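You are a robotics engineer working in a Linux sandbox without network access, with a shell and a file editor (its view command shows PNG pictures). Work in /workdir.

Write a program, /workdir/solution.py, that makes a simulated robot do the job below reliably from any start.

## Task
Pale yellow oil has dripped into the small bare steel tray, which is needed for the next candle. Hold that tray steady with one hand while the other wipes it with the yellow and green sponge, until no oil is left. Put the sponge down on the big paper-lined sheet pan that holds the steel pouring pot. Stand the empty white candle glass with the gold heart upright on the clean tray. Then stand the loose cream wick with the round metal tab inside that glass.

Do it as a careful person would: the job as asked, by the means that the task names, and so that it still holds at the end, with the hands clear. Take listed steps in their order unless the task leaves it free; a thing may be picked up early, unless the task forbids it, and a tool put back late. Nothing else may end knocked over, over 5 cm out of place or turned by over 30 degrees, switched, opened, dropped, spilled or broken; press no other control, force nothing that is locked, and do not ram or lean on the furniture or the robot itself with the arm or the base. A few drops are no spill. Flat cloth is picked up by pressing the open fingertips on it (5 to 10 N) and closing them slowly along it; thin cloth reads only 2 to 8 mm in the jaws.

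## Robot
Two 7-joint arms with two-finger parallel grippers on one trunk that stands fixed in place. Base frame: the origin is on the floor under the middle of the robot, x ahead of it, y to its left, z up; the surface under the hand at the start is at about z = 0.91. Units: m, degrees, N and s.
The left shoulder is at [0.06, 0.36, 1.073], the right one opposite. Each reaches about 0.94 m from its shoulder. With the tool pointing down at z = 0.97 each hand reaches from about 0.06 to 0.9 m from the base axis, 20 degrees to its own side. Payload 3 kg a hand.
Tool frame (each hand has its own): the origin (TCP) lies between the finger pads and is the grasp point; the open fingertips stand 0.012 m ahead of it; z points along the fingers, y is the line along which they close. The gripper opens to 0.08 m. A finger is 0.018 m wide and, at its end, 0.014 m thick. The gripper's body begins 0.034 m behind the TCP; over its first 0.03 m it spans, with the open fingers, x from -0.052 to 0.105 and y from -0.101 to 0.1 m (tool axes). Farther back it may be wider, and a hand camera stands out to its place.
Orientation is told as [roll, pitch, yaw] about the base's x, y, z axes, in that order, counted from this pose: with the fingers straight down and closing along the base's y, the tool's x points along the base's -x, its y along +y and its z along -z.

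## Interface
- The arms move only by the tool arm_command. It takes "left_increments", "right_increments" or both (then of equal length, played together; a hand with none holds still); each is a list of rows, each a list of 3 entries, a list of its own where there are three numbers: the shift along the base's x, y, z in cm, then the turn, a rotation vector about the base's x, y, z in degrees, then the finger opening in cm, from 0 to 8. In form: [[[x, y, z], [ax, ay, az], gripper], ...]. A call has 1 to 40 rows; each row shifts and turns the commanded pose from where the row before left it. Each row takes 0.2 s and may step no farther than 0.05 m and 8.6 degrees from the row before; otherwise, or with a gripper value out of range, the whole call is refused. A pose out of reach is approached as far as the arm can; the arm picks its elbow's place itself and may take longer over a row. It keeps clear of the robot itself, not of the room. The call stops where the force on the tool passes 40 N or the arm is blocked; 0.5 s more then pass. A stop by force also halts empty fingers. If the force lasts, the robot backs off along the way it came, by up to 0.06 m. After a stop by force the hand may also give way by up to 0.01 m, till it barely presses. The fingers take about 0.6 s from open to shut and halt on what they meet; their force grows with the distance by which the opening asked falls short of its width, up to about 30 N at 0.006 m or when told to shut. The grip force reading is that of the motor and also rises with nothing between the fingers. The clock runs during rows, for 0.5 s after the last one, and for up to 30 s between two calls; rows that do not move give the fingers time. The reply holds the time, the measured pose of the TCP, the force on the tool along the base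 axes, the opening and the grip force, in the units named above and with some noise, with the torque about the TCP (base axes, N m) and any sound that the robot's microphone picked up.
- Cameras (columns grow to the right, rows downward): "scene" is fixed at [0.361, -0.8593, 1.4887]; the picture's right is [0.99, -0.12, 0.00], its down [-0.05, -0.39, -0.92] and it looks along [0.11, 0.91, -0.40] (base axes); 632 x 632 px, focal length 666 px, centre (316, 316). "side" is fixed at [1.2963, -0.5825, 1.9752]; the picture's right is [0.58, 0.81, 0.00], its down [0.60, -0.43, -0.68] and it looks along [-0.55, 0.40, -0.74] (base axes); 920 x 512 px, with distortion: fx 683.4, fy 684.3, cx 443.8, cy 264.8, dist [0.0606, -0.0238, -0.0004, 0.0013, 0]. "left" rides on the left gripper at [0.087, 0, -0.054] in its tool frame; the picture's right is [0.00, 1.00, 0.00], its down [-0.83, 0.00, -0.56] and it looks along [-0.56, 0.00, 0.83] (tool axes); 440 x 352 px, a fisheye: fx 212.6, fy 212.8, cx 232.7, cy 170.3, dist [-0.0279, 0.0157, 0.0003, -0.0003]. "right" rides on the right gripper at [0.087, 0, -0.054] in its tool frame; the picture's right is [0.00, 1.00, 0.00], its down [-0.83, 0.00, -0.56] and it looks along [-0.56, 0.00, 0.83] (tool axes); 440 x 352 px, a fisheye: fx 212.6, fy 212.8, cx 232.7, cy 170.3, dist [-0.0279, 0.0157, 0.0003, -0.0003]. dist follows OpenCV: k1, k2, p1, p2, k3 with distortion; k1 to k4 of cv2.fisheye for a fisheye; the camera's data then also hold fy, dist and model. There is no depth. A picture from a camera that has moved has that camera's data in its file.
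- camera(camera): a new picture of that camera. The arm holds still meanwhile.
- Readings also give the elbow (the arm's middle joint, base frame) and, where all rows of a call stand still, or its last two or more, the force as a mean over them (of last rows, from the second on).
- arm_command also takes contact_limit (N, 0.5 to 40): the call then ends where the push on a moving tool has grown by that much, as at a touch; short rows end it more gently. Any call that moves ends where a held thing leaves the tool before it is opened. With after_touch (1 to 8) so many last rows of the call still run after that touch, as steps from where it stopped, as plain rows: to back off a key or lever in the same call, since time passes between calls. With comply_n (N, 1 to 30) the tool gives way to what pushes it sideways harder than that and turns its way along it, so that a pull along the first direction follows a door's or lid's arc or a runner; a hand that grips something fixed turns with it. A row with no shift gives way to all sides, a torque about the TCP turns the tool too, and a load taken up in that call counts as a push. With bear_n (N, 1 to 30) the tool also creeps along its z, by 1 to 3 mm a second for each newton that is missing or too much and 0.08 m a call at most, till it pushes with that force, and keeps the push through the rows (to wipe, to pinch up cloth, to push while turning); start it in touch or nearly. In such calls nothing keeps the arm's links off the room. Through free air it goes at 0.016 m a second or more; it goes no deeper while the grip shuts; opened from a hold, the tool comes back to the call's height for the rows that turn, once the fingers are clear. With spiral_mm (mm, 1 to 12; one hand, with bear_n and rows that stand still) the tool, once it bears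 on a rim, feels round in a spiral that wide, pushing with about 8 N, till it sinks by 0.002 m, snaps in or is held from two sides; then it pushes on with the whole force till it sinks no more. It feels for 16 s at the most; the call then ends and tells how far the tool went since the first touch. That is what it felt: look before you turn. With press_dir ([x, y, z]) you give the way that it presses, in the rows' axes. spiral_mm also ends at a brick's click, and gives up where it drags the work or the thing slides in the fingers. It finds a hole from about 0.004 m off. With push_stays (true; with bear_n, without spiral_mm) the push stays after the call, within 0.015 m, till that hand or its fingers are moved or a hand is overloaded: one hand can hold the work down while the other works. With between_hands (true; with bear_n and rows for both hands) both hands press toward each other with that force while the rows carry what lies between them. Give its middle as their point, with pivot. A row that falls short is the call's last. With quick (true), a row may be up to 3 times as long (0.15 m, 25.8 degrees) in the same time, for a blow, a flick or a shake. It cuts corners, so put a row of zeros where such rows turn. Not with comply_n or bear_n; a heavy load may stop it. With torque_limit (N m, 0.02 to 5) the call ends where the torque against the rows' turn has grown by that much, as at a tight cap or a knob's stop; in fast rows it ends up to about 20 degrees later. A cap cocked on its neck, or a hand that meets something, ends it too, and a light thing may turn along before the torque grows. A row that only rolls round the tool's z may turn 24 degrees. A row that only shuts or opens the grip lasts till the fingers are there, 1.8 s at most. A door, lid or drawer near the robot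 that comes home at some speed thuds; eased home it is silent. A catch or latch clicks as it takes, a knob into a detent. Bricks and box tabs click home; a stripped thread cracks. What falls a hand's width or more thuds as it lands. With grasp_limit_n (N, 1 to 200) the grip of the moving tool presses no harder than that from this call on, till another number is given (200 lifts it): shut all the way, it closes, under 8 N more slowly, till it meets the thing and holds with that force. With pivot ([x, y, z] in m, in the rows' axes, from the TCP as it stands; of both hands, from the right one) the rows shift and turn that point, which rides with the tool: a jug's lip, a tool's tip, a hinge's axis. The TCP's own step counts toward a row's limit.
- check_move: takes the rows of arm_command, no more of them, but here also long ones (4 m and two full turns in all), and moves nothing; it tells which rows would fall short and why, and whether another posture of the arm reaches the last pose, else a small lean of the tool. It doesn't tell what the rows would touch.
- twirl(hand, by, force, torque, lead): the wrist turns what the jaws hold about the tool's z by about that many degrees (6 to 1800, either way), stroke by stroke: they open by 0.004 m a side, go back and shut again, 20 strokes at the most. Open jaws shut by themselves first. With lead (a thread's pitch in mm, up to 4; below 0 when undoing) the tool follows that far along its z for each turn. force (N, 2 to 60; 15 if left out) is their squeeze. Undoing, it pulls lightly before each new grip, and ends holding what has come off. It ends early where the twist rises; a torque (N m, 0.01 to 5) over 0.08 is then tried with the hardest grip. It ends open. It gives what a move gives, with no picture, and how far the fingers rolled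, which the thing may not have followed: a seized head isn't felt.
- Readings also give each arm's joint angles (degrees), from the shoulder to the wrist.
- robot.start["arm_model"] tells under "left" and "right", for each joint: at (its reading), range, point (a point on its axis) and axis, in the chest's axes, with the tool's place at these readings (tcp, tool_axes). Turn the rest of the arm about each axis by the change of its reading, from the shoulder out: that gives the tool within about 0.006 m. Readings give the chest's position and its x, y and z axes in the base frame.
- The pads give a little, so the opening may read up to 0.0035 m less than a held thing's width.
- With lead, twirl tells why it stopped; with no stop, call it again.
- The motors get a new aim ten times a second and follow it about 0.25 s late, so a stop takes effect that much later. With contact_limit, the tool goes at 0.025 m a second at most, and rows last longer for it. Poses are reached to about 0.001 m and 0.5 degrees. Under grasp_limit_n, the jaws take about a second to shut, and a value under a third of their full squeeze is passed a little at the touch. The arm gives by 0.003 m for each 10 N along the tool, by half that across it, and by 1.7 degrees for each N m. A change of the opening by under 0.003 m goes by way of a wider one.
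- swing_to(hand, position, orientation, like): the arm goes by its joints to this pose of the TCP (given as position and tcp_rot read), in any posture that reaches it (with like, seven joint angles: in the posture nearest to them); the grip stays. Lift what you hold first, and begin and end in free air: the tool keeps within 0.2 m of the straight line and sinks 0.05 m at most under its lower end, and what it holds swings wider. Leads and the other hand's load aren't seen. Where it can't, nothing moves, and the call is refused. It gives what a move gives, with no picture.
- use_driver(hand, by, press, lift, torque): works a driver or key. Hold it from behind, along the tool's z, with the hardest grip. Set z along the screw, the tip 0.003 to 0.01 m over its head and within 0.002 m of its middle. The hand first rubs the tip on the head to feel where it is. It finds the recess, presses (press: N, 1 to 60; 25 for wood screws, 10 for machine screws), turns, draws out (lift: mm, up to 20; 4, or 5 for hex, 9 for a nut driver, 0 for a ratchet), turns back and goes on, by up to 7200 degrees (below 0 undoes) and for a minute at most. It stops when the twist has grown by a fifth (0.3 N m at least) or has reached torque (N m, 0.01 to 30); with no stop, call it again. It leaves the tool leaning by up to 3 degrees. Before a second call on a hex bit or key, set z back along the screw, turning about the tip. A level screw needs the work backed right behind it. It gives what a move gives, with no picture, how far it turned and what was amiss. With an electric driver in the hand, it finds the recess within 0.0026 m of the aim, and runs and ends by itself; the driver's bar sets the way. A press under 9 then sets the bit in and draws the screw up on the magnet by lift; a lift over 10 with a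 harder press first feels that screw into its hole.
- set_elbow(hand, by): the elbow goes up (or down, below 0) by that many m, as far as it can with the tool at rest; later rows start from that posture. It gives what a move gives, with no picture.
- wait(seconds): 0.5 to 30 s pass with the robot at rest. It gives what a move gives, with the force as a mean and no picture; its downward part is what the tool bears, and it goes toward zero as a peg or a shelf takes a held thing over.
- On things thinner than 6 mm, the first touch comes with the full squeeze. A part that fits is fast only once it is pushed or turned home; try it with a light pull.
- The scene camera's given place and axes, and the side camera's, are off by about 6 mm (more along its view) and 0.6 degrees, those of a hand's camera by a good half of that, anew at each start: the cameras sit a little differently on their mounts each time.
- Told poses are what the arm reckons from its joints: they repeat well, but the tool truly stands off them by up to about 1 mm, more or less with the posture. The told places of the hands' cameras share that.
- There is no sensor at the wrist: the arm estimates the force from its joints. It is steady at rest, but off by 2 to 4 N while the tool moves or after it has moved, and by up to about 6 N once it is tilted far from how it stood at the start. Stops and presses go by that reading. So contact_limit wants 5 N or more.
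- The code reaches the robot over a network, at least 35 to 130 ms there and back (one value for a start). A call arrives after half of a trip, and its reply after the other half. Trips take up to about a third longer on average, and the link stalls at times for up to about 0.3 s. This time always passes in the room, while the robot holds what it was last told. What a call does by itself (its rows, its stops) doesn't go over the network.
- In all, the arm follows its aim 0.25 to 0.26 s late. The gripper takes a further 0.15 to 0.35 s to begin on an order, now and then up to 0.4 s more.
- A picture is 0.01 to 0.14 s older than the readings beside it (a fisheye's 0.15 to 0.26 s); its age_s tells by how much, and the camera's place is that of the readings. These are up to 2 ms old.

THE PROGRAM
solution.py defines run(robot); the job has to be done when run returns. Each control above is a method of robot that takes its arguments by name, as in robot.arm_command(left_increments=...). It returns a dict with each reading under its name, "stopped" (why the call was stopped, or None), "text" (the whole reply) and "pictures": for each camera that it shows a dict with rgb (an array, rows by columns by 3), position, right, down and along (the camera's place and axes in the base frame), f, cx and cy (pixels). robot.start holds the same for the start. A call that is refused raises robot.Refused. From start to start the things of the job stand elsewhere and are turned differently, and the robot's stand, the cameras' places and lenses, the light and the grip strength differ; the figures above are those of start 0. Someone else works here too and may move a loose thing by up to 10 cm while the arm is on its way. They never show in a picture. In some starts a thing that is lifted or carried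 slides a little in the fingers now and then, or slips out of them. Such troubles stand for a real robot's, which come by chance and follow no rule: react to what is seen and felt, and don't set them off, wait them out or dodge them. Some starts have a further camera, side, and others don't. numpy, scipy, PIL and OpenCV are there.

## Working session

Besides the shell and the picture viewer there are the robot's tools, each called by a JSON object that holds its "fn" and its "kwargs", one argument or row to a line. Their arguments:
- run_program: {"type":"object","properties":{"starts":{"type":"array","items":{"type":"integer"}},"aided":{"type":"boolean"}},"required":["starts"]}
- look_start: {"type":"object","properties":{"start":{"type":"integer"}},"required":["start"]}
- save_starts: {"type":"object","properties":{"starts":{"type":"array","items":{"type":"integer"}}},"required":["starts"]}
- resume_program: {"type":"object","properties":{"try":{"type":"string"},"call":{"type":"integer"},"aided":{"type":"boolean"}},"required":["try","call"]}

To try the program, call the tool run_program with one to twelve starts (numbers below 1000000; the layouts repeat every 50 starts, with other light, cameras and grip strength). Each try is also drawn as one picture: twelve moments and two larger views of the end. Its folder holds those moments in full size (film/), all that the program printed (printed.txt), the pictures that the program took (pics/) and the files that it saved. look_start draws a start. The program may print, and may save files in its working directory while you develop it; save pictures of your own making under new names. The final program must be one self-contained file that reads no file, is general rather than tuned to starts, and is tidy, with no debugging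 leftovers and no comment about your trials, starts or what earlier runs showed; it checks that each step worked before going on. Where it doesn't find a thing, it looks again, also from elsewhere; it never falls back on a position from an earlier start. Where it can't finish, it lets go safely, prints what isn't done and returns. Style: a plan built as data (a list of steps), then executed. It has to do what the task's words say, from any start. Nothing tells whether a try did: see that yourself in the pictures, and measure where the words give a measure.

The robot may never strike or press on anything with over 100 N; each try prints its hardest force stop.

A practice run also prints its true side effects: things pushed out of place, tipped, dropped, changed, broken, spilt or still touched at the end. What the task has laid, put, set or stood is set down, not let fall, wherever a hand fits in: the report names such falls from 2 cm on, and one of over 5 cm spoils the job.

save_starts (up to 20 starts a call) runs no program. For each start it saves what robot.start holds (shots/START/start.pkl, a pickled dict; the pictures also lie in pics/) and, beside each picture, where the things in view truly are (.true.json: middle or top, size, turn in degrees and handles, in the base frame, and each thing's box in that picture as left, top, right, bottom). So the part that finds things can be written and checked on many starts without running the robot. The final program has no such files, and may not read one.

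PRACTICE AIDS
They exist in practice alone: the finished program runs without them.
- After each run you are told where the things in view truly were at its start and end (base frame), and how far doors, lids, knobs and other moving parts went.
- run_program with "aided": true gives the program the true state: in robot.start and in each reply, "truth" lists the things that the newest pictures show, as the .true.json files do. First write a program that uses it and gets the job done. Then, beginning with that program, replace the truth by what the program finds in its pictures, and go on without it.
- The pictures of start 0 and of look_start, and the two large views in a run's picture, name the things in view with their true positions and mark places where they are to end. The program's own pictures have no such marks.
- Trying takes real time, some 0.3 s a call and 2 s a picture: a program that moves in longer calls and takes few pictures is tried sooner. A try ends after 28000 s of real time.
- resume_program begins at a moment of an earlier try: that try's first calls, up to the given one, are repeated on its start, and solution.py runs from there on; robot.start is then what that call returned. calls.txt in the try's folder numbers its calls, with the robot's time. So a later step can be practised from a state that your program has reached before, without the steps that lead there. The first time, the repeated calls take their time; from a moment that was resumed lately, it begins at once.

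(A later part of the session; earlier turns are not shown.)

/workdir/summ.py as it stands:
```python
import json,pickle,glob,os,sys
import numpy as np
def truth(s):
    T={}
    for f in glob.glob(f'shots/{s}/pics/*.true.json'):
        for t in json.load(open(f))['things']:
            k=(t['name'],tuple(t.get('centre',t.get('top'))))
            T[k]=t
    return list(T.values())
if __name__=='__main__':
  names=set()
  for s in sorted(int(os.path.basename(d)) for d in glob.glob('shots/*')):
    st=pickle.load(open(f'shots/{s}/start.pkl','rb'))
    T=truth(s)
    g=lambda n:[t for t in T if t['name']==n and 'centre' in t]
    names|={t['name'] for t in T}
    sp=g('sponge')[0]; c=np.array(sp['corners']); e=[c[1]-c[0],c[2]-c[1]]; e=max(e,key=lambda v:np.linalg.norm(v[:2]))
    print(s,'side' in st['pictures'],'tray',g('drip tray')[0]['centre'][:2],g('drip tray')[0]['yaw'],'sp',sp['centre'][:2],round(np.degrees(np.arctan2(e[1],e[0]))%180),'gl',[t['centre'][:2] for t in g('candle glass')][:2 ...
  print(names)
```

```bash
cd /workdir && cat src/b_view.py src/c_choices.py
```

```text
# ---------------------------------------------------------------- pictures

def ramp(values, low, high):
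    """-1 at low, +1 at high, a straight line in between."""
    return np.clip(2 * (values - low) / (high - low) - 1, -1, 1).astype(np.float32)


def white_of(picture):
    """The colour of the grey gripper body at the foot of a hand camera's picture."""
    rows, columns = picture['rgb'].shape[:2]
    return np.median(picture['rgb'][int(0.95 * rows):, columns // 3:2 * columns // 3].reshape(-1, 3), 0) + 4.0


def doubled(across, down):
    """A vector in the picture with its angle doubled, so that opposite directions count as the same."""
    return np.stack([across ** 2 - down ** 2, 2 * across * down], -1)


def edge_directions(logs):
    """For each pixel the doubled direction across the edge there; its length nears 1 on a clear edge."""
    across, down = (cv2.Sobel(logs, -1, *order, scale=1 / 8) for order in ((1, 0), (0, 1)))
    strength = cv2.GaussianBlur((across ** 2 + down ** 2).sum(-1), (0, 0), 1.0)
    return cv2.GaussianBlur(doubled(across, down).sum(2), (0, 0), 1.0) / (strength[..., None] + 0.0008)


class View:
    """A picture of a hand's fisheye camera, with its colours counted from a known white."""

    def __init__(self, picture, white, hidden=()):
        self.position = np.array(picture['position'], float)
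        self.axes = np.array([picture['right'], picture['down'], picture['along']], float)
        self.focal = np.array([picture['f'], picture.get('fy', picture['f'])], np.float32)
        self.centre = np.array([picture['cx'], picture['cy']], np.float32)
        self.lens = np.array(picture['dist'][:4], np.float32)
        rgb = cv2.GaussianBlur(picture['rgb'].astype(np.float32), (0, 0), 0.6)
        self.logs = np.log((rgb + 4) / white).astype(np.float32)
        self.clear = self._clear_part(rgb, hidden)
        self.unburnt = self.clear * (rgb.max(-1) < 235)
        light = self.logs[..., 1]
        red = (self.logs[..., 0] - light) * (rgb.min(-1) < 235)
        yellow = (light - self.logs[..., 2]) * (rgb.min(-1) < 235)
        self.strand = np.dstack([self.logs[..., 2], red + yellow, self.clear])
        self.edges = edge_directions(self.logs) * self.clear[..., None]
        self.oil = (yellow - red) * self.unburnt
        self.grey = np.minimum(ramp(np.maximum(red, yellow), 0.32, 0.14),
                               np.maximum(ramp(light, -1.5, -1.0), -0.3)) * self.clear
        self.green = np.minimum(ramp(red, -0.02, -0.26), ramp(yellow, 0.0, 0.2)) * self.clear
        self.paper = np.minimum(ramp(red / np.maximum(yellow, 0.05), 0.80, 0.62),
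                                np.minimum(ramp(yellow, 0.2, 0.32), ramp(red, 0.06, 0.16))) * self.clear

    def _clear_part(self, rgb, hidden):
        """1 inside the lens's circle where no part of the robot is in the way, else 0."""
        rows, columns = np.indices(rgb.shape[:2])
        across = (columns - self.centre[0]) / self.focal[0]
        down = (rows - self.centre[1]) / self.focal[1]
        clear = ((np.hypot(across, down) < 1.05) & (down < 0.67 - 0.3 * across ** 2)).astype(np.float32)
        return self._blank(clear, hidden)

    def _blank(self, layer, balls):
        angles = np.linspace(0, 2 * np.pi, 16)[:, None]
        for *centre, radius in balls:
            offset = np.array(centre) - self.position
            if offset @ self.axes[2] > radius:
                across = unit(np.cross(offset, self.axes[1]))
                ring = np.cos(angles) * across + np.sin(angles) * np.cross(unit(offset), across)
                cv2.fillConvexPoly(layer, self.project(centre + radius * ring).astype(np.int32), 0)
        return layer

    def ignore_lines_in(self, balls):
        self.strand[..., 2] = self._blank(self.strand[..., 2].copy(), balls)

    def project(self, points):
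        local = ((np.asarray(points) - self.position) @ self.axes.T).astype(np.float32)
        off_axis = np.hypot(local[..., 0], local[..., 1]) + 1e-9
        angle = np.minimum(np.arctan2(off_axis, local[..., 2]), 1.6)
        a2, k = angle * angle, self.lens
        bent = angle * (1 + a2 * (k[0] + a2 * (k[1] + a2 * (k[2] + a2 * k[3]))))
        return local[..., :2] * (bent / off_axis)[..., None] * self.focal + self.centre

    def read(self, layer, points):
        """The layer's values at a two-dimensional stack of points in the room; 0 outside the picture."""
        return cv2.remap(layer, self.project(points), None, cv2.INTER_LINEAR)


def seen(views, layer, points):
    """A layer's value at the points, as the mean over the views that show them."""
    total = sum(view.read(getattr(view, layer), points) for view in views)
    return total / np.maximum(sum(view.read(view.clear, points) for view in views), 1)


def stamp(points, yaw, step):
    """A square raster, with the points (u, v) turned by the yaw about its middle; its cells add up to 1."""
    reach = math.ceil(np.linalg.norm(points[:, :2], axis=1).max() / step)
    raster = np.zeros((2 * reach + 1,) * 2, np.float32)
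    np.add.at(raster, tuple((np.rint(placed([0, 0, yaw], points)[:, :2] / step).astype(int) + reach).T), 1)
    return raster / len(points)


def sweep(raster, step, points, yaws):
    """For each yaw and each cell of the raster: its mean over the points (u, v) laid there."""
    return np.array([cv2.filter2D(raster, -1, stamp(points, yaw, step), borderType=cv2.BORDER_CONSTANT)
                     for yaw in yaws])


def find_pattern(views, pattern, area, step, least):
    """Where a level pattern fits best, as (x, y, yaw), or None if it fits less well than least.

    The pattern is a list of (layer, weight, points); it looks the same after half a turn.
    """
    cells, yaws = grid(area, step), np.arange(0, 180, 6)
    scores = sum(weight * sweep(seen(views, layer, raised(cells, points[:, 2].mean())), step, points, yaws)
                 for layer, weight, points in pattern)
    turn, row, column = np.unravel_index(scores.argmax(), scores.shape)

    def score(flats):
        return sum(weight * seen(views, layer, placed(flats, points)).mean(1) for layer, weight, points in pattern)

    flat, fit = maximise(score, [*cells[row, column], yaws[turn]], [step, step, 3], count=60)
    find_pattern.fit = fit
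    return flat if fit > least else None


def band(half, z, *offsets):
    """Outlines at these distances outside a rectangle (below 0: inside it)."""
    return np.vstack([outline(half + offset, z) for offset in offsets])


# ---------------------------------------------------------------- finding the things

def find_sponge(views, area=WORK_AREA):
    top = TABLE_Z + SPONGE_HEIGHT - 0.002
    return find_pattern(views, [('green', 0.5, band(SPONGE_HALF, top, -0.0015, -0.005, -0.009, -0.018)),
                                ('green', -0.5, band(SPONGE_HALF, top, 0.0015, 0.005, 0.009))], area, 0.005, 0.45)


def find_tray(views, area=WORK_AREA):
    rim = TABLE_Z + 0.009
    return find_pattern(views, [('grey', 0.5, band(TRAY_HALF, rim, -0.004, -0.008, -0.013, -0.025)),
                                ('grey', -0.5, band(TRAY_HALF, rim, 0.0, 0.004, 0.008, 0.015))], area, 0.006, 0.4)


def find_pan(views, area=WORK_AREA):
    """The pan is tan paper inside a steel rim."""
    table = band(PAN_HALF, TABLE_Z + 0.026, 0.006, 0.014)
    return find_pattern(views, [('grey', 0.3, band(PAN_HALF, TABLE_Z + 0.023, -0.002, -0.007, -0.012)),
                                ('paper', 0.2, band(PAPER_HALF, FLOOR_Z, -0.008, -0.04)),
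                                ('grey', -0.3, table), ('paper', -0.2, table)], area, 0.008, 0.2)


def find_oil(views, tray):
    """The oily spots (u, v) on the tray's floor, and the share of the floor that could be judged."""
    step = 0.002
    half = TRAY_FLOOR_HALF - 0.004
    cells = grid((-half[0], half[0], -half[1], half[1]), step)
    points = placed(tray, raised(cells, FLOOR_Z).reshape(-1, 3)).reshape(cells.shape[:2] + (3,))
    stain = np.full(cells.shape[:2], np.nan)
    for view in views:
        fair = cv2.erode(np.float32((view.read(view.unburnt, points) > 0.99) & (view.read(view.green, points) < -0.2)),
                         np.ones((5, 5)))
        if fair.mean() > 0.2:
            oil = view.read(view.oil, points)
            oil = cv2.GaussianBlur((oil - np.median(oil[fair > 0])) * fair, (0, 0), 1.5)
            stain = np.fmin(stain, np.where(fair > 0, oil, np.nan))     # a reflection shows in one view only
    count, labels = cv2.connectedComponents(np.uint8(stain > 0.06))
    patches = [k for k in range(1, count) if (labels == k).sum() >= 12 and stain[labels == k].max() > 0.1]
    find_oil.stain = stain
    return cells[np.isin(labels, patches)], float(np.isfinite(stain).mean())


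def glass_fit(view, places, margin):
    """How well a white glass that stands on each of these places fits the picture."""
    away = unit(raised(places - view.position, 0))[:, None]
    foot, top, radius = GLASS_FOOT, GLASS_HEIGHT, GLASS_RADIUS + 0.001
    rim, base, sides = np.arange(0, 360, 10), np.arange(120, 250, 20), np.linspace(foot, top, 7)[1:-1]
    angles = np.radians(np.r_[rim, base, 90 + 0 * sides, 270 + 0 * sides])[:, None]
    middle = places[:, None] + np.r_[top + 0 * rim, foot + 0 * base, sides, sides][:, None] * UP
    outward = np.cos(angles) * away + np.sin(angles) * np.cross(UP, away)
    inner, contour, outer = (middle + (radius + k * margin) * outward for k in (-1, 0, 1))
    onward = np.where(np.arange(len(angles))[:, None] < len(rim) + len(base), np.cross(UP, outward), UP)
    tangent = unit(view.project(contour + 0.002 * onward) - view.project(contour))
    aligned = -(view.read(view.edges, contour) * doubled(tangent[..., 0], tangent[..., 1])).sum(-1)
    step = np.tanh(np.abs(view.read(view.logs, inner) - view.read(view.logs, outer)).max(-1) / 0.25)
    grey = sum(view.read(view.grey, middle + share * radius * outward) for share in (0.35, 0.85)) / 2
    return (0.5 * aligned + 0.2 * step * view.read(view.clear, outer) + 0.3 * grey).mean(1)


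def find_glass(views, area):
    """The (x, y) of the white glass, standing upright, or None."""
    def score(places, margin=0.002):
        return np.mean([glass_fit(view, places, margin) for view in views], 0)

    cells = raised(grid(area, 0.004).reshape(-1, 2), FLOOR_Z)
    rough = np.concatenate([score(part, 0.003) for part in np.array_split(cells, len(cells) // 2000 + 1)])
    place, fit = maximise(lambda places: score(places) - 500 * (places[:, 2] - FLOOR_Z) ** 2,
                          cells[rough.argmax()], [0.004, 0.004, 0.004], 6)
    find_glass.fit = [fit, 100 * (place[2] - FLOOR_Z)]
    return place[:2] if fit > 0.7 else None


def strand_evidence(middle, *sides):
    """0 to 1 for a thin cream line on an even ground: paler than a coloured one, or warmer than a grey one."""
    low, high = np.min(sides, 0), np.max(sides, 0)
    rise = middle - high - 0.25 * (high - low)
    contrast = np.maximum(rise[..., 0] * (low[..., 1] > 0.35), rise[..., 1] * (high[..., 1] < 0.4))
    even = np.clip((0.6 - (high - low)[..., 0]) / 0.3, 0, 1)
    return np.tanh(np.maximum(contrast, 0) / 0.15) * even * low[..., 2] * (middle[..., 1] > 0.05)


def wick_fit(view, wicks):
    """How well each of a stack of wick frames fits the picture, from 0 to 1."""
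    def shown(local):
        points = wicks.position[:, None] + np.einsum('nij,mj->nmi', wicks.axes, local)
        return view.project(points), np.linalg.norm(points - view.position, axis=-1, keepdims=True)

    def read(layer, pixels):
        return cv2.remap(layer, pixels.astype(np.float32), None, cv2.INTER_LINEAR)

    def bordered(pixels, normals):
        return (read(view.edges, pixels) * doubled(normals[..., 0], normals[..., 1])).sum(-1)

    line, distance = shown(wick_shape(np.r_[np.linspace(0.01, WICK_LENGTH - 0.003, 26), WICK_LENGTH + 0.005]))
    across, radius = unit(np.gradient(line, axis=1))[..., ::-1] * [1, -1], 0.0012 * view.focal[0] / distance
    samples = [read(view.strand, line + k * (radius + 2) * across) for k in (0, -1, 1, -1.8, 1.8)]
    borders = np.minimum(*(bordered(line + k * (radius + 0.7) * across, across) for k in (-1, 1)))
    strand = 0.6 * strand_evidence(*samples) + 0.4 * np.maximum(borders, 0) * (samples[0][..., 1] > 0.05)
    edge, _ = shown(TAB_RADIUS * heading(np.arange(0, 360, 30)))
    outward = unit(edge - edge.mean(1, keepdims=True))
    step = np.abs(read(view.logs, edge - 1.2 * outward) - read(view.logs, edge + 2.0 * outward)).max(-1)
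    tab = (np.tanh(step / 0.25) * read(view.clear, edge)).mean(1)
    return 0.75 * strand[:, :-1].mean(1) + 0.25 * tab - 0.06 * strand[:, -1]       # the last point is past the tip


def rim_balls(flat, half, z, radius):
    points = placed(flat, outline(half, z, radius))
    return np.c_[points, np.full(len(points), radius)]


def lying_wick_guesses(view, area, count=6):
    """The (x, y, yaw) and bow of the places where thin pale lines follow the wick's curve best."""
    step, pad = 0.0025, 32
    raster = view.read(view.strand, raised(grid(area, step / 2), FLOOR_Z + 0.005))
    lines = []
    for direction in np.arange(8) * 22.5:
        shift = np.rint(3 * heading(direction + 90)[:2]).astype(int)
        evidence = strand_evidence(raster, *(np.roll(raster, k * shift, (0, 1)) for k in (-1, 1, -2, 2)))
        lines.append(np.pad(cv2.dilate(np.float32(evidence), np.ones((3, 3)))[::2, ::2], pad))
    rows, columns = np.array(lines[0].shape) - 2 * pad
    shape, guesses = wick_shape(np.linspace(0.01, WICK_LENGTH - 0.003, 16)), []
    for bow in (-1, 1):
        for yaw in range(0, 360, 4):
            points = placed([0, 0, yaw], np.c_[shape[:, 2] - WICK_LENGTH / 2, bow * shape[:, 0], shape[:, 1]])
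            total = np.zeros((rows, columns), np.float32)
            for (i, j), along in zip(np.rint(points[:, :2] / step).astype(int) + pad, np.gradient(points, axis=0)):
                total += lines[round(bearing(along) / 22.5) % 8][i:i + rows, j:j + columns]
            _, best, _, (column, row) = cv2.minMaxLoc(total)
            guesses.append((best, np.array([area[0] + row * step, area[2] + column * step, yaw]), bow))
    chosen = []
    for _, flat, bow in sorted(guesses, key=lambda guess: -guess[0]):
        if all(length(flat[:2] - other[:2]) > 0.02 or abs(wrap(flat[2] - other[2])) > 20 for other, _ in chosen):
            chosen.append((flat, bow))
    return chosen[:count]


def find_lying_wick(views, area, rims):
    """The frame of the wick where it lies on its side, or None. rims are balls over shiny edges that aren't it."""
    found = []
    for view in views:
        view.ignore_lines_in(rims)
        for flat, bow in lying_wick_guesses(view, area):
            flat, fit = maximise(lambda flats: wick_fit(view, lying_wicks(flats, bow)), flat, [0.007, 0.007, 3], 7, 250)
            found.append((fit, Frame(*(part[0] for part in lying_wicks(flat[None], bow)))))
    fit, wick = max(found, key=lambda entry: entry[0])
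    find_lying_wick.fit = sorted([round(f[0], 2) for f in found])[::-1]
    return wick if fit > 0.55 else None


def refit_wick(views, wick, along, shift, turn):
    """The best frame near this one, and its fit.

    The wick may have shifted along its own axes and turned about them, round its point at along, by about so much.
    """
    pivot, spread = wick_shape(along), np.r_[shift, turn]

    def frames(changes):
        turns = turned(changes[:, 3:])
        return Frame(wick.position + (pivot + changes[:, :3] - turns @ pivot) @ wick.axes.T, wick.axes @ turns)

    def score(changes):
        fit = np.mean([wick_fit(view, frames(changes)) for view in views], 0)
        return fit - 0.008 * ((changes / spread) ** 2).sum(1)

    change, fit = maximise(score, np.zeros(6), spread, rounds=8, count=700)
    return Frame(*(part[0] for part in frames(change[None]))), fit


def free_paper(views, pan, step):
    """A raster over the pan, and for each cell how far it is from anything that isn't bare paper."""
    cells = grid(around(pan, length(PAN_HALF)), step)
    offsets = cells - pan[:2]
    inside = ((np.abs(offsets @ heading(pan[2])[:2]) < PAPER_HALF[0])
              & (np.abs(offsets @ heading(pan[2] + 90)[:2]) < PAPER_HALF[1]))
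    bare = seen(views, 'paper', raised(cells, FLOOR_Z)) > 0.1
    return cells, cv2.distanceTransform(np.uint8(inside & bare), cv2.DIST_L2, 5) * step


# ---------------------------------------------------------------- choosing grips and places

SPONGE_GRIP_Z, SPONGE_PITCH, SPONGE_SQUEEZED = 0.937, -18, 0.04
HOLD_Z, HOLD_PITCH, HOLD_OPENING = 0.927, -18, 0.04
GLASS_GRIP_Z, GLASS_PITCH = 0.985, -22
WICK_GRIP_Z, WICK_PITCH = 0.927, -12
WICK_LOW_GRIP, WICK_TIP_GRIP = 0.042, 0.135     # how far from the tab the wick is pinched

Wipe = namedtuple('Wipe', 'gap hand yaw low high hold')


def choose_wipe(tray, oil, hand=None):
    """Which hand wipes, between which (u, v) the sponge's middle goes, and where the other hand presses.

    The hands face each other along the tray, with the holding one at the end that is free of oil.
    The given hand keeps the sponge if there is room for it.
    """
    end = 1 if oil[:, 0].mean() > 0 else -1
    room = TRAY_FLOOR_HALF - SPONGE_HALF - [0.003, 0.005]
    middle = (oil.min(0) + oil.max(0)) / 2
    low, high = (np.clip(middle + sign * np.array([0.01, 0.03]), -room, room) for sign in (-1, 1))
    low[0], high[0] = np.sort(end * np.maximum(end * np.array([low[0], high[0]]), 0.02))
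    centre, options = at_height(tray, FLOOR_Z), []
    for wiper in HANDS:
        yaws = [wrist_yaw(wiper, centre, tray[2] + turn) for turn in (0, 180)]
        for yaw in (yaw for yaw in yaws if yaw is not None):
            corners = placed(tray, [[u, v, SPONGE_GRIP_Z] for u in (low[0], high[0]) for v in (low[1], high[1])])
            swept = np.vstack([arm_balls(wiper, Pose(corner, yaw, SPONGE_PITCH), 0.045) for corner in corners])
            for turn in (-30, -15, 0, 15, 30, 150, 165, 180, 195, 210):
                hold_yaw = wrist_yaw(OTHER[wiper], centre, tray[2] + turn)
                tips = np.abs(placed([0, 0, turn], filled([0.009, HOLD_OPENING / 2 + 0.014], 0))[:, :2]).max(0)
                u, v = TRAY_FLOOR_HALF - 0.003 - tips
                for aside in (-v, 0, v) if hold_yaw is not None else ():
                    hold = Pose(placed(tray, [[-end * u, aside, HOLD_Z]])[0], hold_yaw, HOLD_PITCH)
                    gap = gap_between(swept, arm_balls(OTHER[wiper], hold, HOLD_OPENING))
                    options.append((min(gap, 0.04) + 0.1 * gap - 0.1 * abs(aside)
                                    + (0.03 if wiper == hand else 0.008 if wiper == 'right' else 0),
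                                    Wipe(gap, wiper, yaw, low, high, hold)))
    return max(options, key=lambda option: option[0])[1]


def wipe_strokes(wipe):
    """The sponge's way as (u, v): from the oil's middle outward, then in lanes across and along the tray."""
    shares = [(0.5, 0.5), (0.2, 0.3), (0.8, 0.3), (0.8, 0.7), (0.2, 0.7),
              (0, 0), (1, 0), (1, 1), (0, 1), (0, 0), (0.5, 0), (0.5, 1), (1, 1), (1, 0),
              (0, 0.25), (1, 0.5), (0, 0.75), (0.5, 0.5)]
    return wipe.low + np.array(shares) * (wipe.high - wipe.low)


def sponge_grip(hand, sponge, next_yaw=None):
    """The pose that takes the sponge across its width with the least turning of the wrist."""
    point = at_height(sponge, SPONGE_GRIP_Z)
    easy = bearing(point - SHOULDER[hand])
    wanted = easy if next_yaw is None else (2 * easy + next_yaw) / 3
    yaws = [wrist_yaw(hand, point, sponge[2] + turn) for turn in (0, 180)]
    return Pose(point, min((yaw for yaw in yaws if yaw is not None), key=lambda yaw: abs(yaw - wanted)), SPONGE_PITCH)


def sponge_rest(hand, views, pan, wick, posts):
    """The pose that lays the sponge on bare paper in the pan, clear of the wick and the posts, or None."""
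    step = 0.003
    cells, room = free_paper(views, pan, step)
    if wick is not None:
        for point in [wick_point(wick, along) for along in np.linspace(0, WICK_LENGTH, 16)]:
            room = np.minimum(room, np.linalg.norm(cells - point[:2], axis=-1) - 0.028)
    footprint = np.vstack([filled(SPONGE_HALF, 0, step / 2), filled([0.009, 0.036], 0, step / 2)])
    far = np.linalg.norm(cells - SHOULDER[hand][:2], axis=-1)
    options = []
    for yaw in bearing(at_height(pan, 0) - SHOULDER[hand]) + np.arange(-60, 61, 6):
        clearance = cv2.erode(np.float32(room), np.uint8(stamp(footprint, yaw, step) > 0))
        merit = np.where(clearance > 0.002, np.minimum(clearance, 0.009) - 0.08 * far, -1)
        row, column = np.unravel_index(merit.argmax(), merit.shape)
        level = Pose(at_height(cells[row, column], SPONGE_GRIP_Z + 0.003), yaw, SPONGE_PITCH)
        hinge = np.cross(UP, heading(bearing(SHOULDER[hand] - level.position)))
        for lean in (0, 5, 10) if merit[row, column] > -1 else ():
            pose = Pose.from_axes(level.position, turned(lean * hinge) @ level.axes, yaw)
            if spare_reach(hand, pose) > -0.003 and gap_to_posts(arm_balls(hand, pose, 0.074), posts) > 0.01:
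                options.append((merit[row, column] - 0.0004 * lean, pose))
    return max(options, key=lambda option: option[0])[1] if options else None


def glass_grip(centre):
    """The right hand pinches the wall on its own side and leans back toward its shoulder."""
    yaw = bearing(at_height(centre, 0) - SHOULDER['right'])
    return Pose(at_height(centre, GLASS_GRIP_Z) + (GLASS_RADIUS - 0.002) * heading(yaw - 90), yaw, GLASS_PITCH)


def glass_post(centre):
    return (centre[0], centre[1], GLASS_RADIUS, FLOOR_Z + GLASS_HEIGHT)


def wick_grip(wick):
    """The right hand pinches the lying wick near the tab, which leaves the tip free for the left."""
    point = at_height(wick_point(wick, WICK_LOW_GRIP), WICK_GRIP_Z)
    easy = easy_yaw('right', point)
    return Pose(point, easy + np.clip(wrap(bearing(wick_direction(wick, WICK_LOW_GRIP)) - easy), -155, 155), WICK_PITCH)


def offering_pose(held):
    """The pose in which the right hand points the held wick's tip up and toward the left hand."""
    poses = [Pose([0.48, -0.12, 1.06], yaw, -45) for yaw in range(30, 150, 3)]
    return min(poses, key=lambda pose: abs(bearing(wick_direction(carried(held, pose), WICK_TIP_GRIP)) - 90))


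def tip_grip(wick):
    """The left hand takes the tip with its fingers along the wick, closing in the plane of its bow."""
    along, point = -wick_direction(wick, WICK_TIP_GRIP), wick_point(wick, WICK_TIP_GRIP)
    easy = easy_yaw('left', point)
    poses = [Pose.from_axes(point, np.c_[normal, np.cross(along, normal), along], easy)
             for normal in (wick.axes[:, 1], -wick.axes[:, 1])]
    return min(poses, key=lambda pose: abs(pose.angles[0] - easy))


def standing_pose(held, tab):
    """The pose in which the left hand holds the wick upright with its tab at this point."""
    yaw = bearing(tab - SHOULDER['left'])
    axes = turned((yaw - Pose.from_axes(tab, held.axes.T, 0).angles[0]) * UP) @ held.axes.T
    return Pose.from_axes(tab - axes @ held.position, axes, yaw)
```

```bash
cd /workdir && cat dev/debug.py dev/brief.py dev/lib.py dev/sub.py; ls; ls runs 2>/dev/null | tail -20
```

```text
# ---- development logging
import pickle, traceback
LOG = dict(step='', looks=[], job=None, n=0)
def _r(v, k=3): return np.round(np.asarray(v, float), k).tolist()
def _truth(T):
    out = []
    for t in T or []:
        if 'centre' in t and t['name'] in ('sponge', 'drip tray', 'tabbed wick', 'candle glass'):
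            out.append('%s%s y%s t%s' % (t['name'].split()[-1][:2], t['centre'], t.get('yaw', t.get('top_z')), t.get('tilt', '')))
    return ' '.join(out)
_play0 = Arms._play
def _play(self, tracks, rest, **o):
    try:
        return _play0(self, tracks, rest, **o)
    finally:
        L = self.readings
        for h, tr in tracks.items():
            if len(tr) > 1 or len(tracks) == 1:
                print('   %6.1f %s n%d' % (L['time_s'], h[0], len(tr) - 1), L[h + '_position'], _r(self.pose(h).angles, 0), 'e%.1f' % (1000 * length(self.pose(h).position - tr[-1].position)),
                      'F', L[h + '_wrist_force'], 'w', L[h + '_grip_width'], L[h + '_finger_force'], 'q', [int(q) for q in L[h + '_joint angles']], list(o)[:1] or '', (L['stopped'] or '').replace('the force on the tool changed by as much as was asked','touch').replace("; the commanded pose now lies on the row's line",''),
                      [l for l in L['text'].split('\n') if 'sound' in l] or '')
Arms._play = _play
_view0 = Arms.view
def _view(self, hand, picture):
    v = _view0(self, hand, picture); v.n = len(LOG['looks'])
    p = {k: x for k, x in picture.items() if k != 'rgb'}; p['png'] = cv2.imencode('.png', picture['rgb'])[1]
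    j = LOG['job']
    LOG['looks'].append(dict(hand=hand, pic=p, step=LOG['step'], load=dict(self.load), white=self.white, opening=dict(self.opening),
        readings={k: x for k, x in self.readings.items() if k not in ('pictures', 'arm_model')},
        job={k: (tuple(x) if isinstance(x, Frame) else x) for k, x in vars(j).items() if k in ('pan', 'tray', 'sponge', 'glass', 'wick', 'held_wick')}))
    return v
Arms.view = _view
def _show(x):
    if isinstance(x, Frame): return 'tab%s z%s x%s mid%s' % (_r(x.position, 4), _r(x.axes[:, 2], 2), _r(x.axes[:, 0], 2), _r(x.position + x.axes @ [0.004, 0, 0.0755], 4))
    if isinstance(x, tuple): return ' '.join(str(_show(y)) for y in x)
    if isinstance(x, np.ndarray): return _r(x, 4) if x.ndim == 1 else '%d pts %s' % (len(x), _r(x.mean(0)) if len(x) else '')
    return x if x is None else round(x, 3)
def _logged(name, fitter):
    f = globals()[name]
    def g(views, *a, **k):
        out = f(views, *a, **k); globals()[name].__dict__.update(f.__dict__)
        fit = getattr(globals().get(fitter), 'fit', '')
        print('  >', name, [v.n for v in views], _show(out), 'fit', _r(fit, 2) if fit != '' else '', ('in ' + _show(a[0]) + ' T' + str([(t['centre'], t['tilt']) for t in LOG['looks'][-1]['readings'].get('truth') or [] if t['name'] == 'tabbed wick'])) if name == 'refit_wick' else '')
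        return out
    globals()[name] = g
for _n, _f in (('find_sponge', 'find_pattern'), ('find_tray', 'find_pattern'), ('find_pan', 'find_pattern'), ('find_oil', ''), ('find_glass', 'find_glass'), ('find_lying_wick', 'find_lying_wick'), ('refit_wick', '')):
    _logged(_n, _f)
def _step(f):
    def g(job):
        LOG['step'] = f.__name__; print('== %s t=%.1f' % (f.__name__, job.arms.readings['time_s']), _truth(job.arms.readings.get('truth'))); return f(job)
    return g
PLAN = [s._replace(steps=[_step(f) for f in s.steps]) for s in PLAN]
_init0 = Job.__init__
def _init(self, robot): _init0(self, robot); LOG['job'] = self
Job.__init__ = _init
_run0 = run
def run(robot):
    try: _run0(robot)
    except Exception: print(traceback.format_exc())
    finally:
        print('END t', LOG['job'].arms.readings['time_s']); pickle.dump(LOG['looks'], open('looks.pkl', 'wb'))
import sys,re
# usage: brief.py RUN [from-step] : compact log
t=open(f'/workdir/runs/{sys.argv[1]}/printed.txt').read()
if len(sys.argv)>2: t=t[t.index('== '+sys.argv[2]):]
if len(sys.argv)>3 and '== '+sys.argv[3] in t: t=t[:t.index('== '+sys.argv[3])]
for l in t.split('\n'):
    l=re.sub(r" q \[[^\]]*\]",'',l); l=l.replace("['contact_limit']",'CL').replace(', ',',').replace('.0,',',').replace('.0]',']'); l=re.sub(r' +',' ',l)
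    print(l[:250])
import sys,glob,time,json,os; sys.path[:0]=['/workdir','/workdir/dev']
from summ import truth; from io_ import load; from mont import mont
for f in sorted(glob.glob('/workdir/src/[a-d]_*.py')): exec(compile(open(f).read(),f,'exec'))
def thing(T,name): return [t for t in T if t['name']==name and 'centre' in t]
def spyaw(sp):
    k=np.array(sp['corners']); return bearing(max([k[1]-k[0],k[2]-k[1]],key=lambda v:length(v[:2])))
import pickle
def start_views(s):
    S=pickle.load(open(f'/workdir/shots/{s}/start.pkl','rb')); V={}
    P={h:Pose(S[h+'_position'],*S[h+'_tcp_rot'][::-1]) for h in HANDS}
    for h in HANDS:
        f=finger_balls(0.08); f[:,:3]=P[h].position+f[:,:3]@P[h].axes.T
        V[h]=View(S['pictures'][h],white_of(S['pictures'][h]),np.vstack([f,arm_balls(OTHER[h],P[OTHER[h]],0.08)])); V[h].rgb=S['pictures'][h]['rgb']
    return V
def show(layer): return ((np.clip(layer,-1,1)+1)*127).astype(np.uint8)
def run_view(run,name,start=None):
    p=load(f'/workdir/runs/{run}/pics/{name}'); h=name.split('_')[1]
    w=white_of(load(f"/workdir/runs/{start or run}/pics/000_{h}"))
    v=View(p,w); v.rgb=p['rgb']; return v
def draw_wick(v,w,im=None,col=(255,0,0)):
    im=v.rgb[...,::-1].copy() if im is None else im
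    if w is None: return im
    for q in v.project(np.vstack([w.position+wick_shape(np.linspace(0,WICK_LENGTH,12))@w.axes.T,w.position+TAB_RADIUS*heading(np.arange(0,360,45))@w.axes.T])): cv2.circle(im,tuple(np.rint(q).astype(int)),1,col,-1)
    return im
def looks(run):
    L=pickle.load(open(f'/workdir/runs/{run}/looks.pkl','rb'))
    for l in L:
        l['pic']['rgb']=cv2.imdecode(l['pic']['png'],1)
    return L
class FakeRobot:
    pass
def arms_of(l):
    a=Arms.__new__(Arms); a.readings=l['readings']; a.white=l['white']; a.load=l['load']; a.opening=l['opening']; return a
def lview(l):
    v=arms_of(l).view(l['hand'],l['pic']); v.rgb=l['pic']['rgb']; return v
def ltruth(l,name):
    return thing(l['pic'].get('truth') or l['readings'].get('truth') or [],name)
def sub(p,*pairs):
    s=open('/workdir/'+p).read()
    for a,b in pairs:
        assert s.count(a)==1,(p,a,s.count(a))
        s=s.replace(a,b)
    open('/workdir/'+p,'w').write(s)
def between(p,a,b,new):
    s=open('/workdir/'+p).read(); i=s.index(a); j=s.index(b,i+1) if b else len(s)
    open('/workdir/'+p,'w').write(s[:i]+new+s[j:])
build.sh
dev
pics
runs
shots
solution.py
src
start0
summ.py
005_start11
006_start16
007_start16
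008_start16
009_start16
010_start16
011_start16
012_start16
013_start0
013_start2
013_start3
014_start0
014_start7
014_start9
015_start1
015_start4
015_start5
015_start6
015_start8
015_start9
```

```bash
cd /workdir && python dev/brief.py 015_start5 take_wick | head -75
```

```text
== take_wick t=80.1 sp[0.7,-0.141,0.929] y0.945 t tr[0.47,0.13,0.915] y-90.0 t0 gl[0.471,0.123,0.957] y-69.0 t0 wi[0.799,-0.077,0.918] y-91.0 t93 gl[0.768,0.093,0.956] y-91.0 t0
 82.8 r n9 [0.7628,-0.083,1.0362] [-13,-12,-0] e1.3 F [-1.6,-0.6,-2.1] w 0.0244 0.0 
 82.8 l n5 [0.3806,0.4997,1.2199] [-45,-0,-0] e0.7 F [-0.4,1,0] w 0.04 0.1 
 > find_lying_wick [17] tab[0.7216,-0.0707,0.9215] z[1,-0.02,-0.05] x[-0.02,-1,-0] mid[0.7969,-0.0764,0.9176] fit [0.89,0.89,0.89,0.58,0.53,0.47] 
 84.5 r n4 [0.7631,-0.0798,0.9431] [-13,-12,-0] e0.9 F [-0.4,0.5,-1.1] w 0.0244 0.1 
 86.4 r n7 [0.7636,-0.0805,0.9281] [-14,-12,0] e9.1 F [-1.3,-0.2,-0.1] w 0.0244 0.0 CL stopped in row 7 (right hand): touch,as far along as the tool got 
 87.1 r n1 [0.7635,-0.0803,0.9293] [-14,-12,0] e0.5 F [-0.4,-0.6,-1.1] w 0.0244 0.1 
 88.5 r n0 [0.7635,-0.0802,0.9296] [-14,-12,0] e0.3 F [-0.8,0.7,-1.6] w 0.0014 25.0 
 89.6 r n3 [0.7634,-0.0809,0.977] [-14,-12,-0] e0.2 F [-1.8,1.2,-3.7] w 0.0014 24.9 
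== hand_wick_over t=89.6 sp[0.7,-0.141,0.929] y0.945 t tr[0.47,0.13,0.915] y-90.0 t0 gl[0.471,0.123,0.957] y-69.0 t0 wi[0.8,-0.076,0.966] y-90.0 t93 gl[0.768,0.093,0.956] y-91.0 t0
 93.3 r n13 [0.4804,-0.1202,1.0597] [63,-45,-0] e0.5 F [1.7,-2.2,-1.6] w 0.0014 25.1 
 93.3 l n14 [0.5011,0.0524,1.1734] [-119,-60,24] e0.5 F [-4.3,0.6,-2.2] w 0.04 0.2 
 94.7 l n3 [0.5484,0.0021,1.1308] [-118,-60,23] e0.6 F [-1.9,-0.1,-1.6] w 0.04 0.0 
 96.1 l n3 [0.452,0.0156,1.1103] [-118,-60,24] e1.0 F [-1.4,-0.4,-3] w 0.04 0.0 
 > refit_wick [18,19] tab[0.4662,-0.1463,1.0302] z[0.18,0.86,0.48] x[0.96,-0.25,0.09] mid[0.4834,-0.0825,1.0669] 0.451 fit in tab[0.4657,-0.1487,1.0306] z[0.19,0.85,0.49] x[0.95,-0.28,0.12] mid[0.4838,-0.0855,1.0678] T[([0.484,-0.083,1.069],61)]
 98.4 l n7 [0.4992,-0.036,1.0972] [-118,-60,24] e0.3 F [-3.3,1.1,-0.6] w 0.04 0.2 
 99.8 l n0 [0.4989,-0.0359,1.0971] [-119,-60,25] e0.3 F [-4.5,1.6,-1] w 0.0017 25.2 
 100.9 r n0 [0.4805,-0.1203,1.0598] [63,-45,0] e0.3 F [-1.8,1.1,-1.5] w 0.03 0.0 
 102.0 r n3 [0.4648,-0.152,1.095] [63,-45,0] e0.2 F [1.6,0.7,-3] w 0.03 0.0 
== stand_wick_in_glass t=102.0 sp[0.7,-0.141,0.929] y0.945 t tr[0.47,0.13,0.915] y-90.0 t0 gl[0.471,0.123,0.957] y-69.0 t0 wi[0.486,-0.083,1.069] y-17.0 t60 gl[0.768,0.093,0.956] y-91.0 t0
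 105.6 l n14 [0.4765,0.0497,1.1599] [-37,0,10] e1.8 F [-0.8,3.9,2.1] w 0.0017 24.8 
 105.6 r n10 [0.3795,-0.4998,1.2206] [45,-0,-0] e0.8 F [-0.6,-0.6,-2] w 0.03 0.1 
 107.3 l n5 [0.4761,0.1331,1.1603] [-30,-0,10] e1.2 F [0.3,0.3,0.2] w 0.0017 25.0 
 > refit_wick [20] tab[0.4717,0.1251,1.0248] z[0.01,0.01,1] x[0.47,0.88,-0.01] mid[0.4743,0.1293,1.1002] 0.433 fit in tab[0.4724,0.1257,1.0253] z[-0,0,1] x[0.5,0.87,-0] mid[0.4743,0.1294,1.1008] T[([0.475,0.131,1.103],1)]
 > find_glass [20] [0.4692,0.1217] fit [0.85,-0.12] 
 109.3 l n5 [0.4727,0.1285,1.0806] [-30,-0,10] e0.6 F [-0.4,1.1,2.6] w 0.0017 24.7 
 > refit_wick [21] tab[0.4697,0.1215,0.9462] z[0.01,-0.01,1] x[0.44,0.9,0.01] mid[0.472,0.124,1.0218] 0.483 fit in tab[0.4686,0.1205,0.9457] z[0,0.01,1] x[0.47,0.88,-0.01] mid[0.4707,0.1245,1.0211] T[([0.472,0.126,1.024],1)]
 > find_glass [21] [0.4702,0.1226] fit [0.85,0.17] 
 111.6 l n8 [0.4731,0.1297,1.0615] [-30,-1,10] e10.5 F [-0.7,0,0.1] w 0.0017 25.4 CL stopped in row 7 (left hand): touch,as far along as the tool got 
 112.3 l n1 [0.4731,0.1296,1.0629] [-30,-1,10] e0.4 F [-1.8,0.3,0.4] w 0.0017 24.3 
 113.5 l n0 [0.4731,0.1296,1.063] [-30,-1,10] e0.1 F [-1.7,0.5,0.2] w 0.0053 0.0 
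 114.7 l n0 [0.4731,0.1296,1.063] [-30,-1,10] e0.0 F [-1.9,0.4,0.3] w 0.0123 0.0 
 115.8 l n0 [0.4731,0.1296,1.063] [-30,-1,10] e0.0 F [-1.9,0.2,0.4] w 0.0454 0.1 
 118.0 l n4 [0.4682,0.1222,1.1116] [-30,-1,10] e0.7 F [-0.5,-0.3,1] w 0.0454 0.1 
== check_wick_in_glass t=118.0 sp[0.7,-0.141,0.929] y0.945 t tr[0.47,0.13,0.915] y-90.0 t0 gl[0.472,0.124,0.957] y-70.0 t0 wi[0.473,0.126,1.005] y60.0 t0 gl[0.768,0.093,0.956] y-91.0 t0
 > refit_wick [22] tab[0.468,0.1229,0.9278] z[0.03,-0.01,1] x[0.4,0.92,-0.01] mid[0.4719,0.1261,1.0033] 0.329 fit in tab[0.4699,0.1236,0.928] z[-0,-0.01,1] x[0.45,0.9,0.01] mid[0.4715,0.1265,1.0035] T[([0.473,0.126,1.005],0)]
stand the wick in the glass: the wick isn't seen standing in the glass
== take_wick t=118.0 sp[0.7,-0.141,0.929] y0.945 t tr[0.47,0.13,0.915] y-90.0 t0 gl[0.472,0.124,0.957] y-70.0 t0 wi[0.473,0.126,1.005] y60.0 t0 gl[0.768,0.093,0.956] y-91.0 t0
 122.4 r n17 [0.4743,0.1314,1.0366] [63,-12,0] e0.6 F [-0.8,-1.4,-1.9] w 0.0238 0.0 
 122.4 l n11 [0.3794,0.4999,1.2207] [-45,0,0] e0.9 F [-1.7,1.3,-0.2] w 0.0454 0.1 
 > find_lying_wick [23] None fit [0.46,0.43,0.43,0.41,0.3,0.25] 
 125.2 r n9 [0.4543,0.1307,1.1504] [10,5,-0] e0.9 F [0.1,-0.6,-1.5] w 0.0238 0.0 
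 125.2 l n1 [0.3805,0.4996,1.2201] [-45,0,0] e0.6 F [-0.4,1.7,-0.2] w 0.0454 0.0 
 > find_lying_wick [24] None fit [0.47,0.47,0.45,0.45,0.45,0.41] 
 126.9 r n2 [0.4201,0.0999,1.1499] [10,5,0] e0.2 F [-1.4,-1.1,-1.8] w 0.0238 0.1 
 > find_lying_wick [25] None fit [0.36,0.32,0.32,0.29,0.29,0.23] 
 129.3 r n5 [0.6188,0.0835,1.1497] [10,5,0] e0.5 F [-1,0.3,-0.7] w 0.0238 0.0 
 > find_lying_wick [26] None fit [0.5,0.5,0.5,0.38,0.32,0.3] 
 132.5 r n9 [0.4192,-0.2,1.1503] [10,5,0] e0.9 F [-0.4,-0.5,-0.5] w 0.0238 0.1 
 > find_lying_wick [27] tab[0.6022,0.4297,0.9215] z[-0.52,-0.85,-0.05] x[0.85,-0.52,0] mid[0.5662,0.3634,0.9176] fit [0.59,0.56,0.55,0.54,0.54,0.42] 
 139.6 r n29 [0.4688,0.2203,1.0369] [250,-12,-0] e1.0 F [1.1,0.6,-2.4] w 0.0238 0.0 
 139.6 l n1 [0.38,0.5003,1.2202] [-45,0,0] e0.4 F [-1.2,0.2,2.9] w 0.0454 0.1 
 > find_lying_wick [28] None fit [0.34,0.3,0.21,0.15,0.14,0.14] 
 146.8 r n31 [0.4604,0.2299,1.15] [10,5,0] e0.4 F [-1.1,-0.3,-0.3] w 0.0238 0.0 
 > find_lying_wick [29] tab[0.4568,0.0997,0.9215] z[0.98,0.21,-0.05] x[-0.21,0.98,0] mid[0.5296,0.1197,0.9176] fit [0.56,0.54,0.51,0.51,0.5,0.44] 
 149.0 r n5 [0.4959,0.1165,1.0371] [25,-12,-0] e1.0 F [-0.2,0.4,-2.2] w 0.0238 0.0 
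 > find_lying_wick [30] None fit [0.47,0.44,0.44,0.43,0.43,0.34] 
 151.0 r n5 [0.476,0.1174,1.1496] [10,5,0] e0.4 F [-0.2,-1.5,-0.9] w 0.0238 0.1 
 > find_lying_wick [31] None fit [0.46,0.45,0.45,0.45,0.41,0.33] 
 152.7 r n2 [0.4199,0.1001,1.1502] [10,5,-0] e0.2 F [-0.5,-1.3,-0.1] w 0.0238 0.1 
 > find_lying_wick [32] None fit [0.45,0.37,0.32,0.3,0.27,0.2] 
 154.9 r n5 [0.6195,0.0831,1.1494] [10,5,-0] e0.9 F [-1.1,-0.8,-0.8] w 0.0238 0.0 
 > find_lying_wick [33] None fit [0.55,0.55,0.51,0.48,0.35,0.35] 
 157.5 r n6 [0.6392,-0.1498,1.1507] [10,5,0] e1.1 F [-1.3,-0.6,-1.3] w 0.0238 0.1 
 > find_lying_wick [34] None fit [0.46,0.45,0.44,0.41,0.33,0.26] 
 159.9 r n6 [0.42,-0.2003,1.1498] [10,5,0] e0.4 F [-0.1,-0.1,0] w 0.0238 0.0 
 > find_lying_wick [35] tab[0.6016,0.433,0.9215] z[-0.5,-0.86,-0.05] x[0.86,-0.5,0] mid[0.5671,0.3658,0.9176] fit [0.63,0.58,0.58,0.57,0.56,0.56] 
 166.9 r n29 [0.469,0.2238,1.0362] [252,-12,-0] e2.2 F [-0.2,0,-0.8] w 0.0238 0.3 
 > find_lying_wick [36] None fit [0.28,0.28,0.25,0.18,0.17,0.14] 
 174.2 r n31 [0.46,0.2312,1.1499] [10,5,0] e1.0 F [-1.5,-1.6,-0.5] w 0.0238 0.1 
 > find_lying_wick [37] None fit [0.55,0.55,0.53,0.52,0.52,0.4] 
 176.7 r n6 [0.6186,0.0821,1.1505] [10,5,0] e1.2 F [-0.1,-1.3,-0.6] w 0.0238 0.0 
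 > find_lying_wick [38] tab[0.4659,0.2668,0.9215] z[-0.14,-0.99,-0.05] x[0.99,-0.14,0] mid[0.4591,0.1916,0.9176] fit [0.56,0.56,0.55,0.52,0.51,0.43] 
 183.9 r n30 [0.4691,0.2242,1.0364] [255,-12,-0] e0.7 F [-1.4,-1.8,-0.8] w 0.0238 0.1 
 > find_lying_wick [39] None fit [0.28,0.22,0.2,0.18,0.16,0.14] 
```

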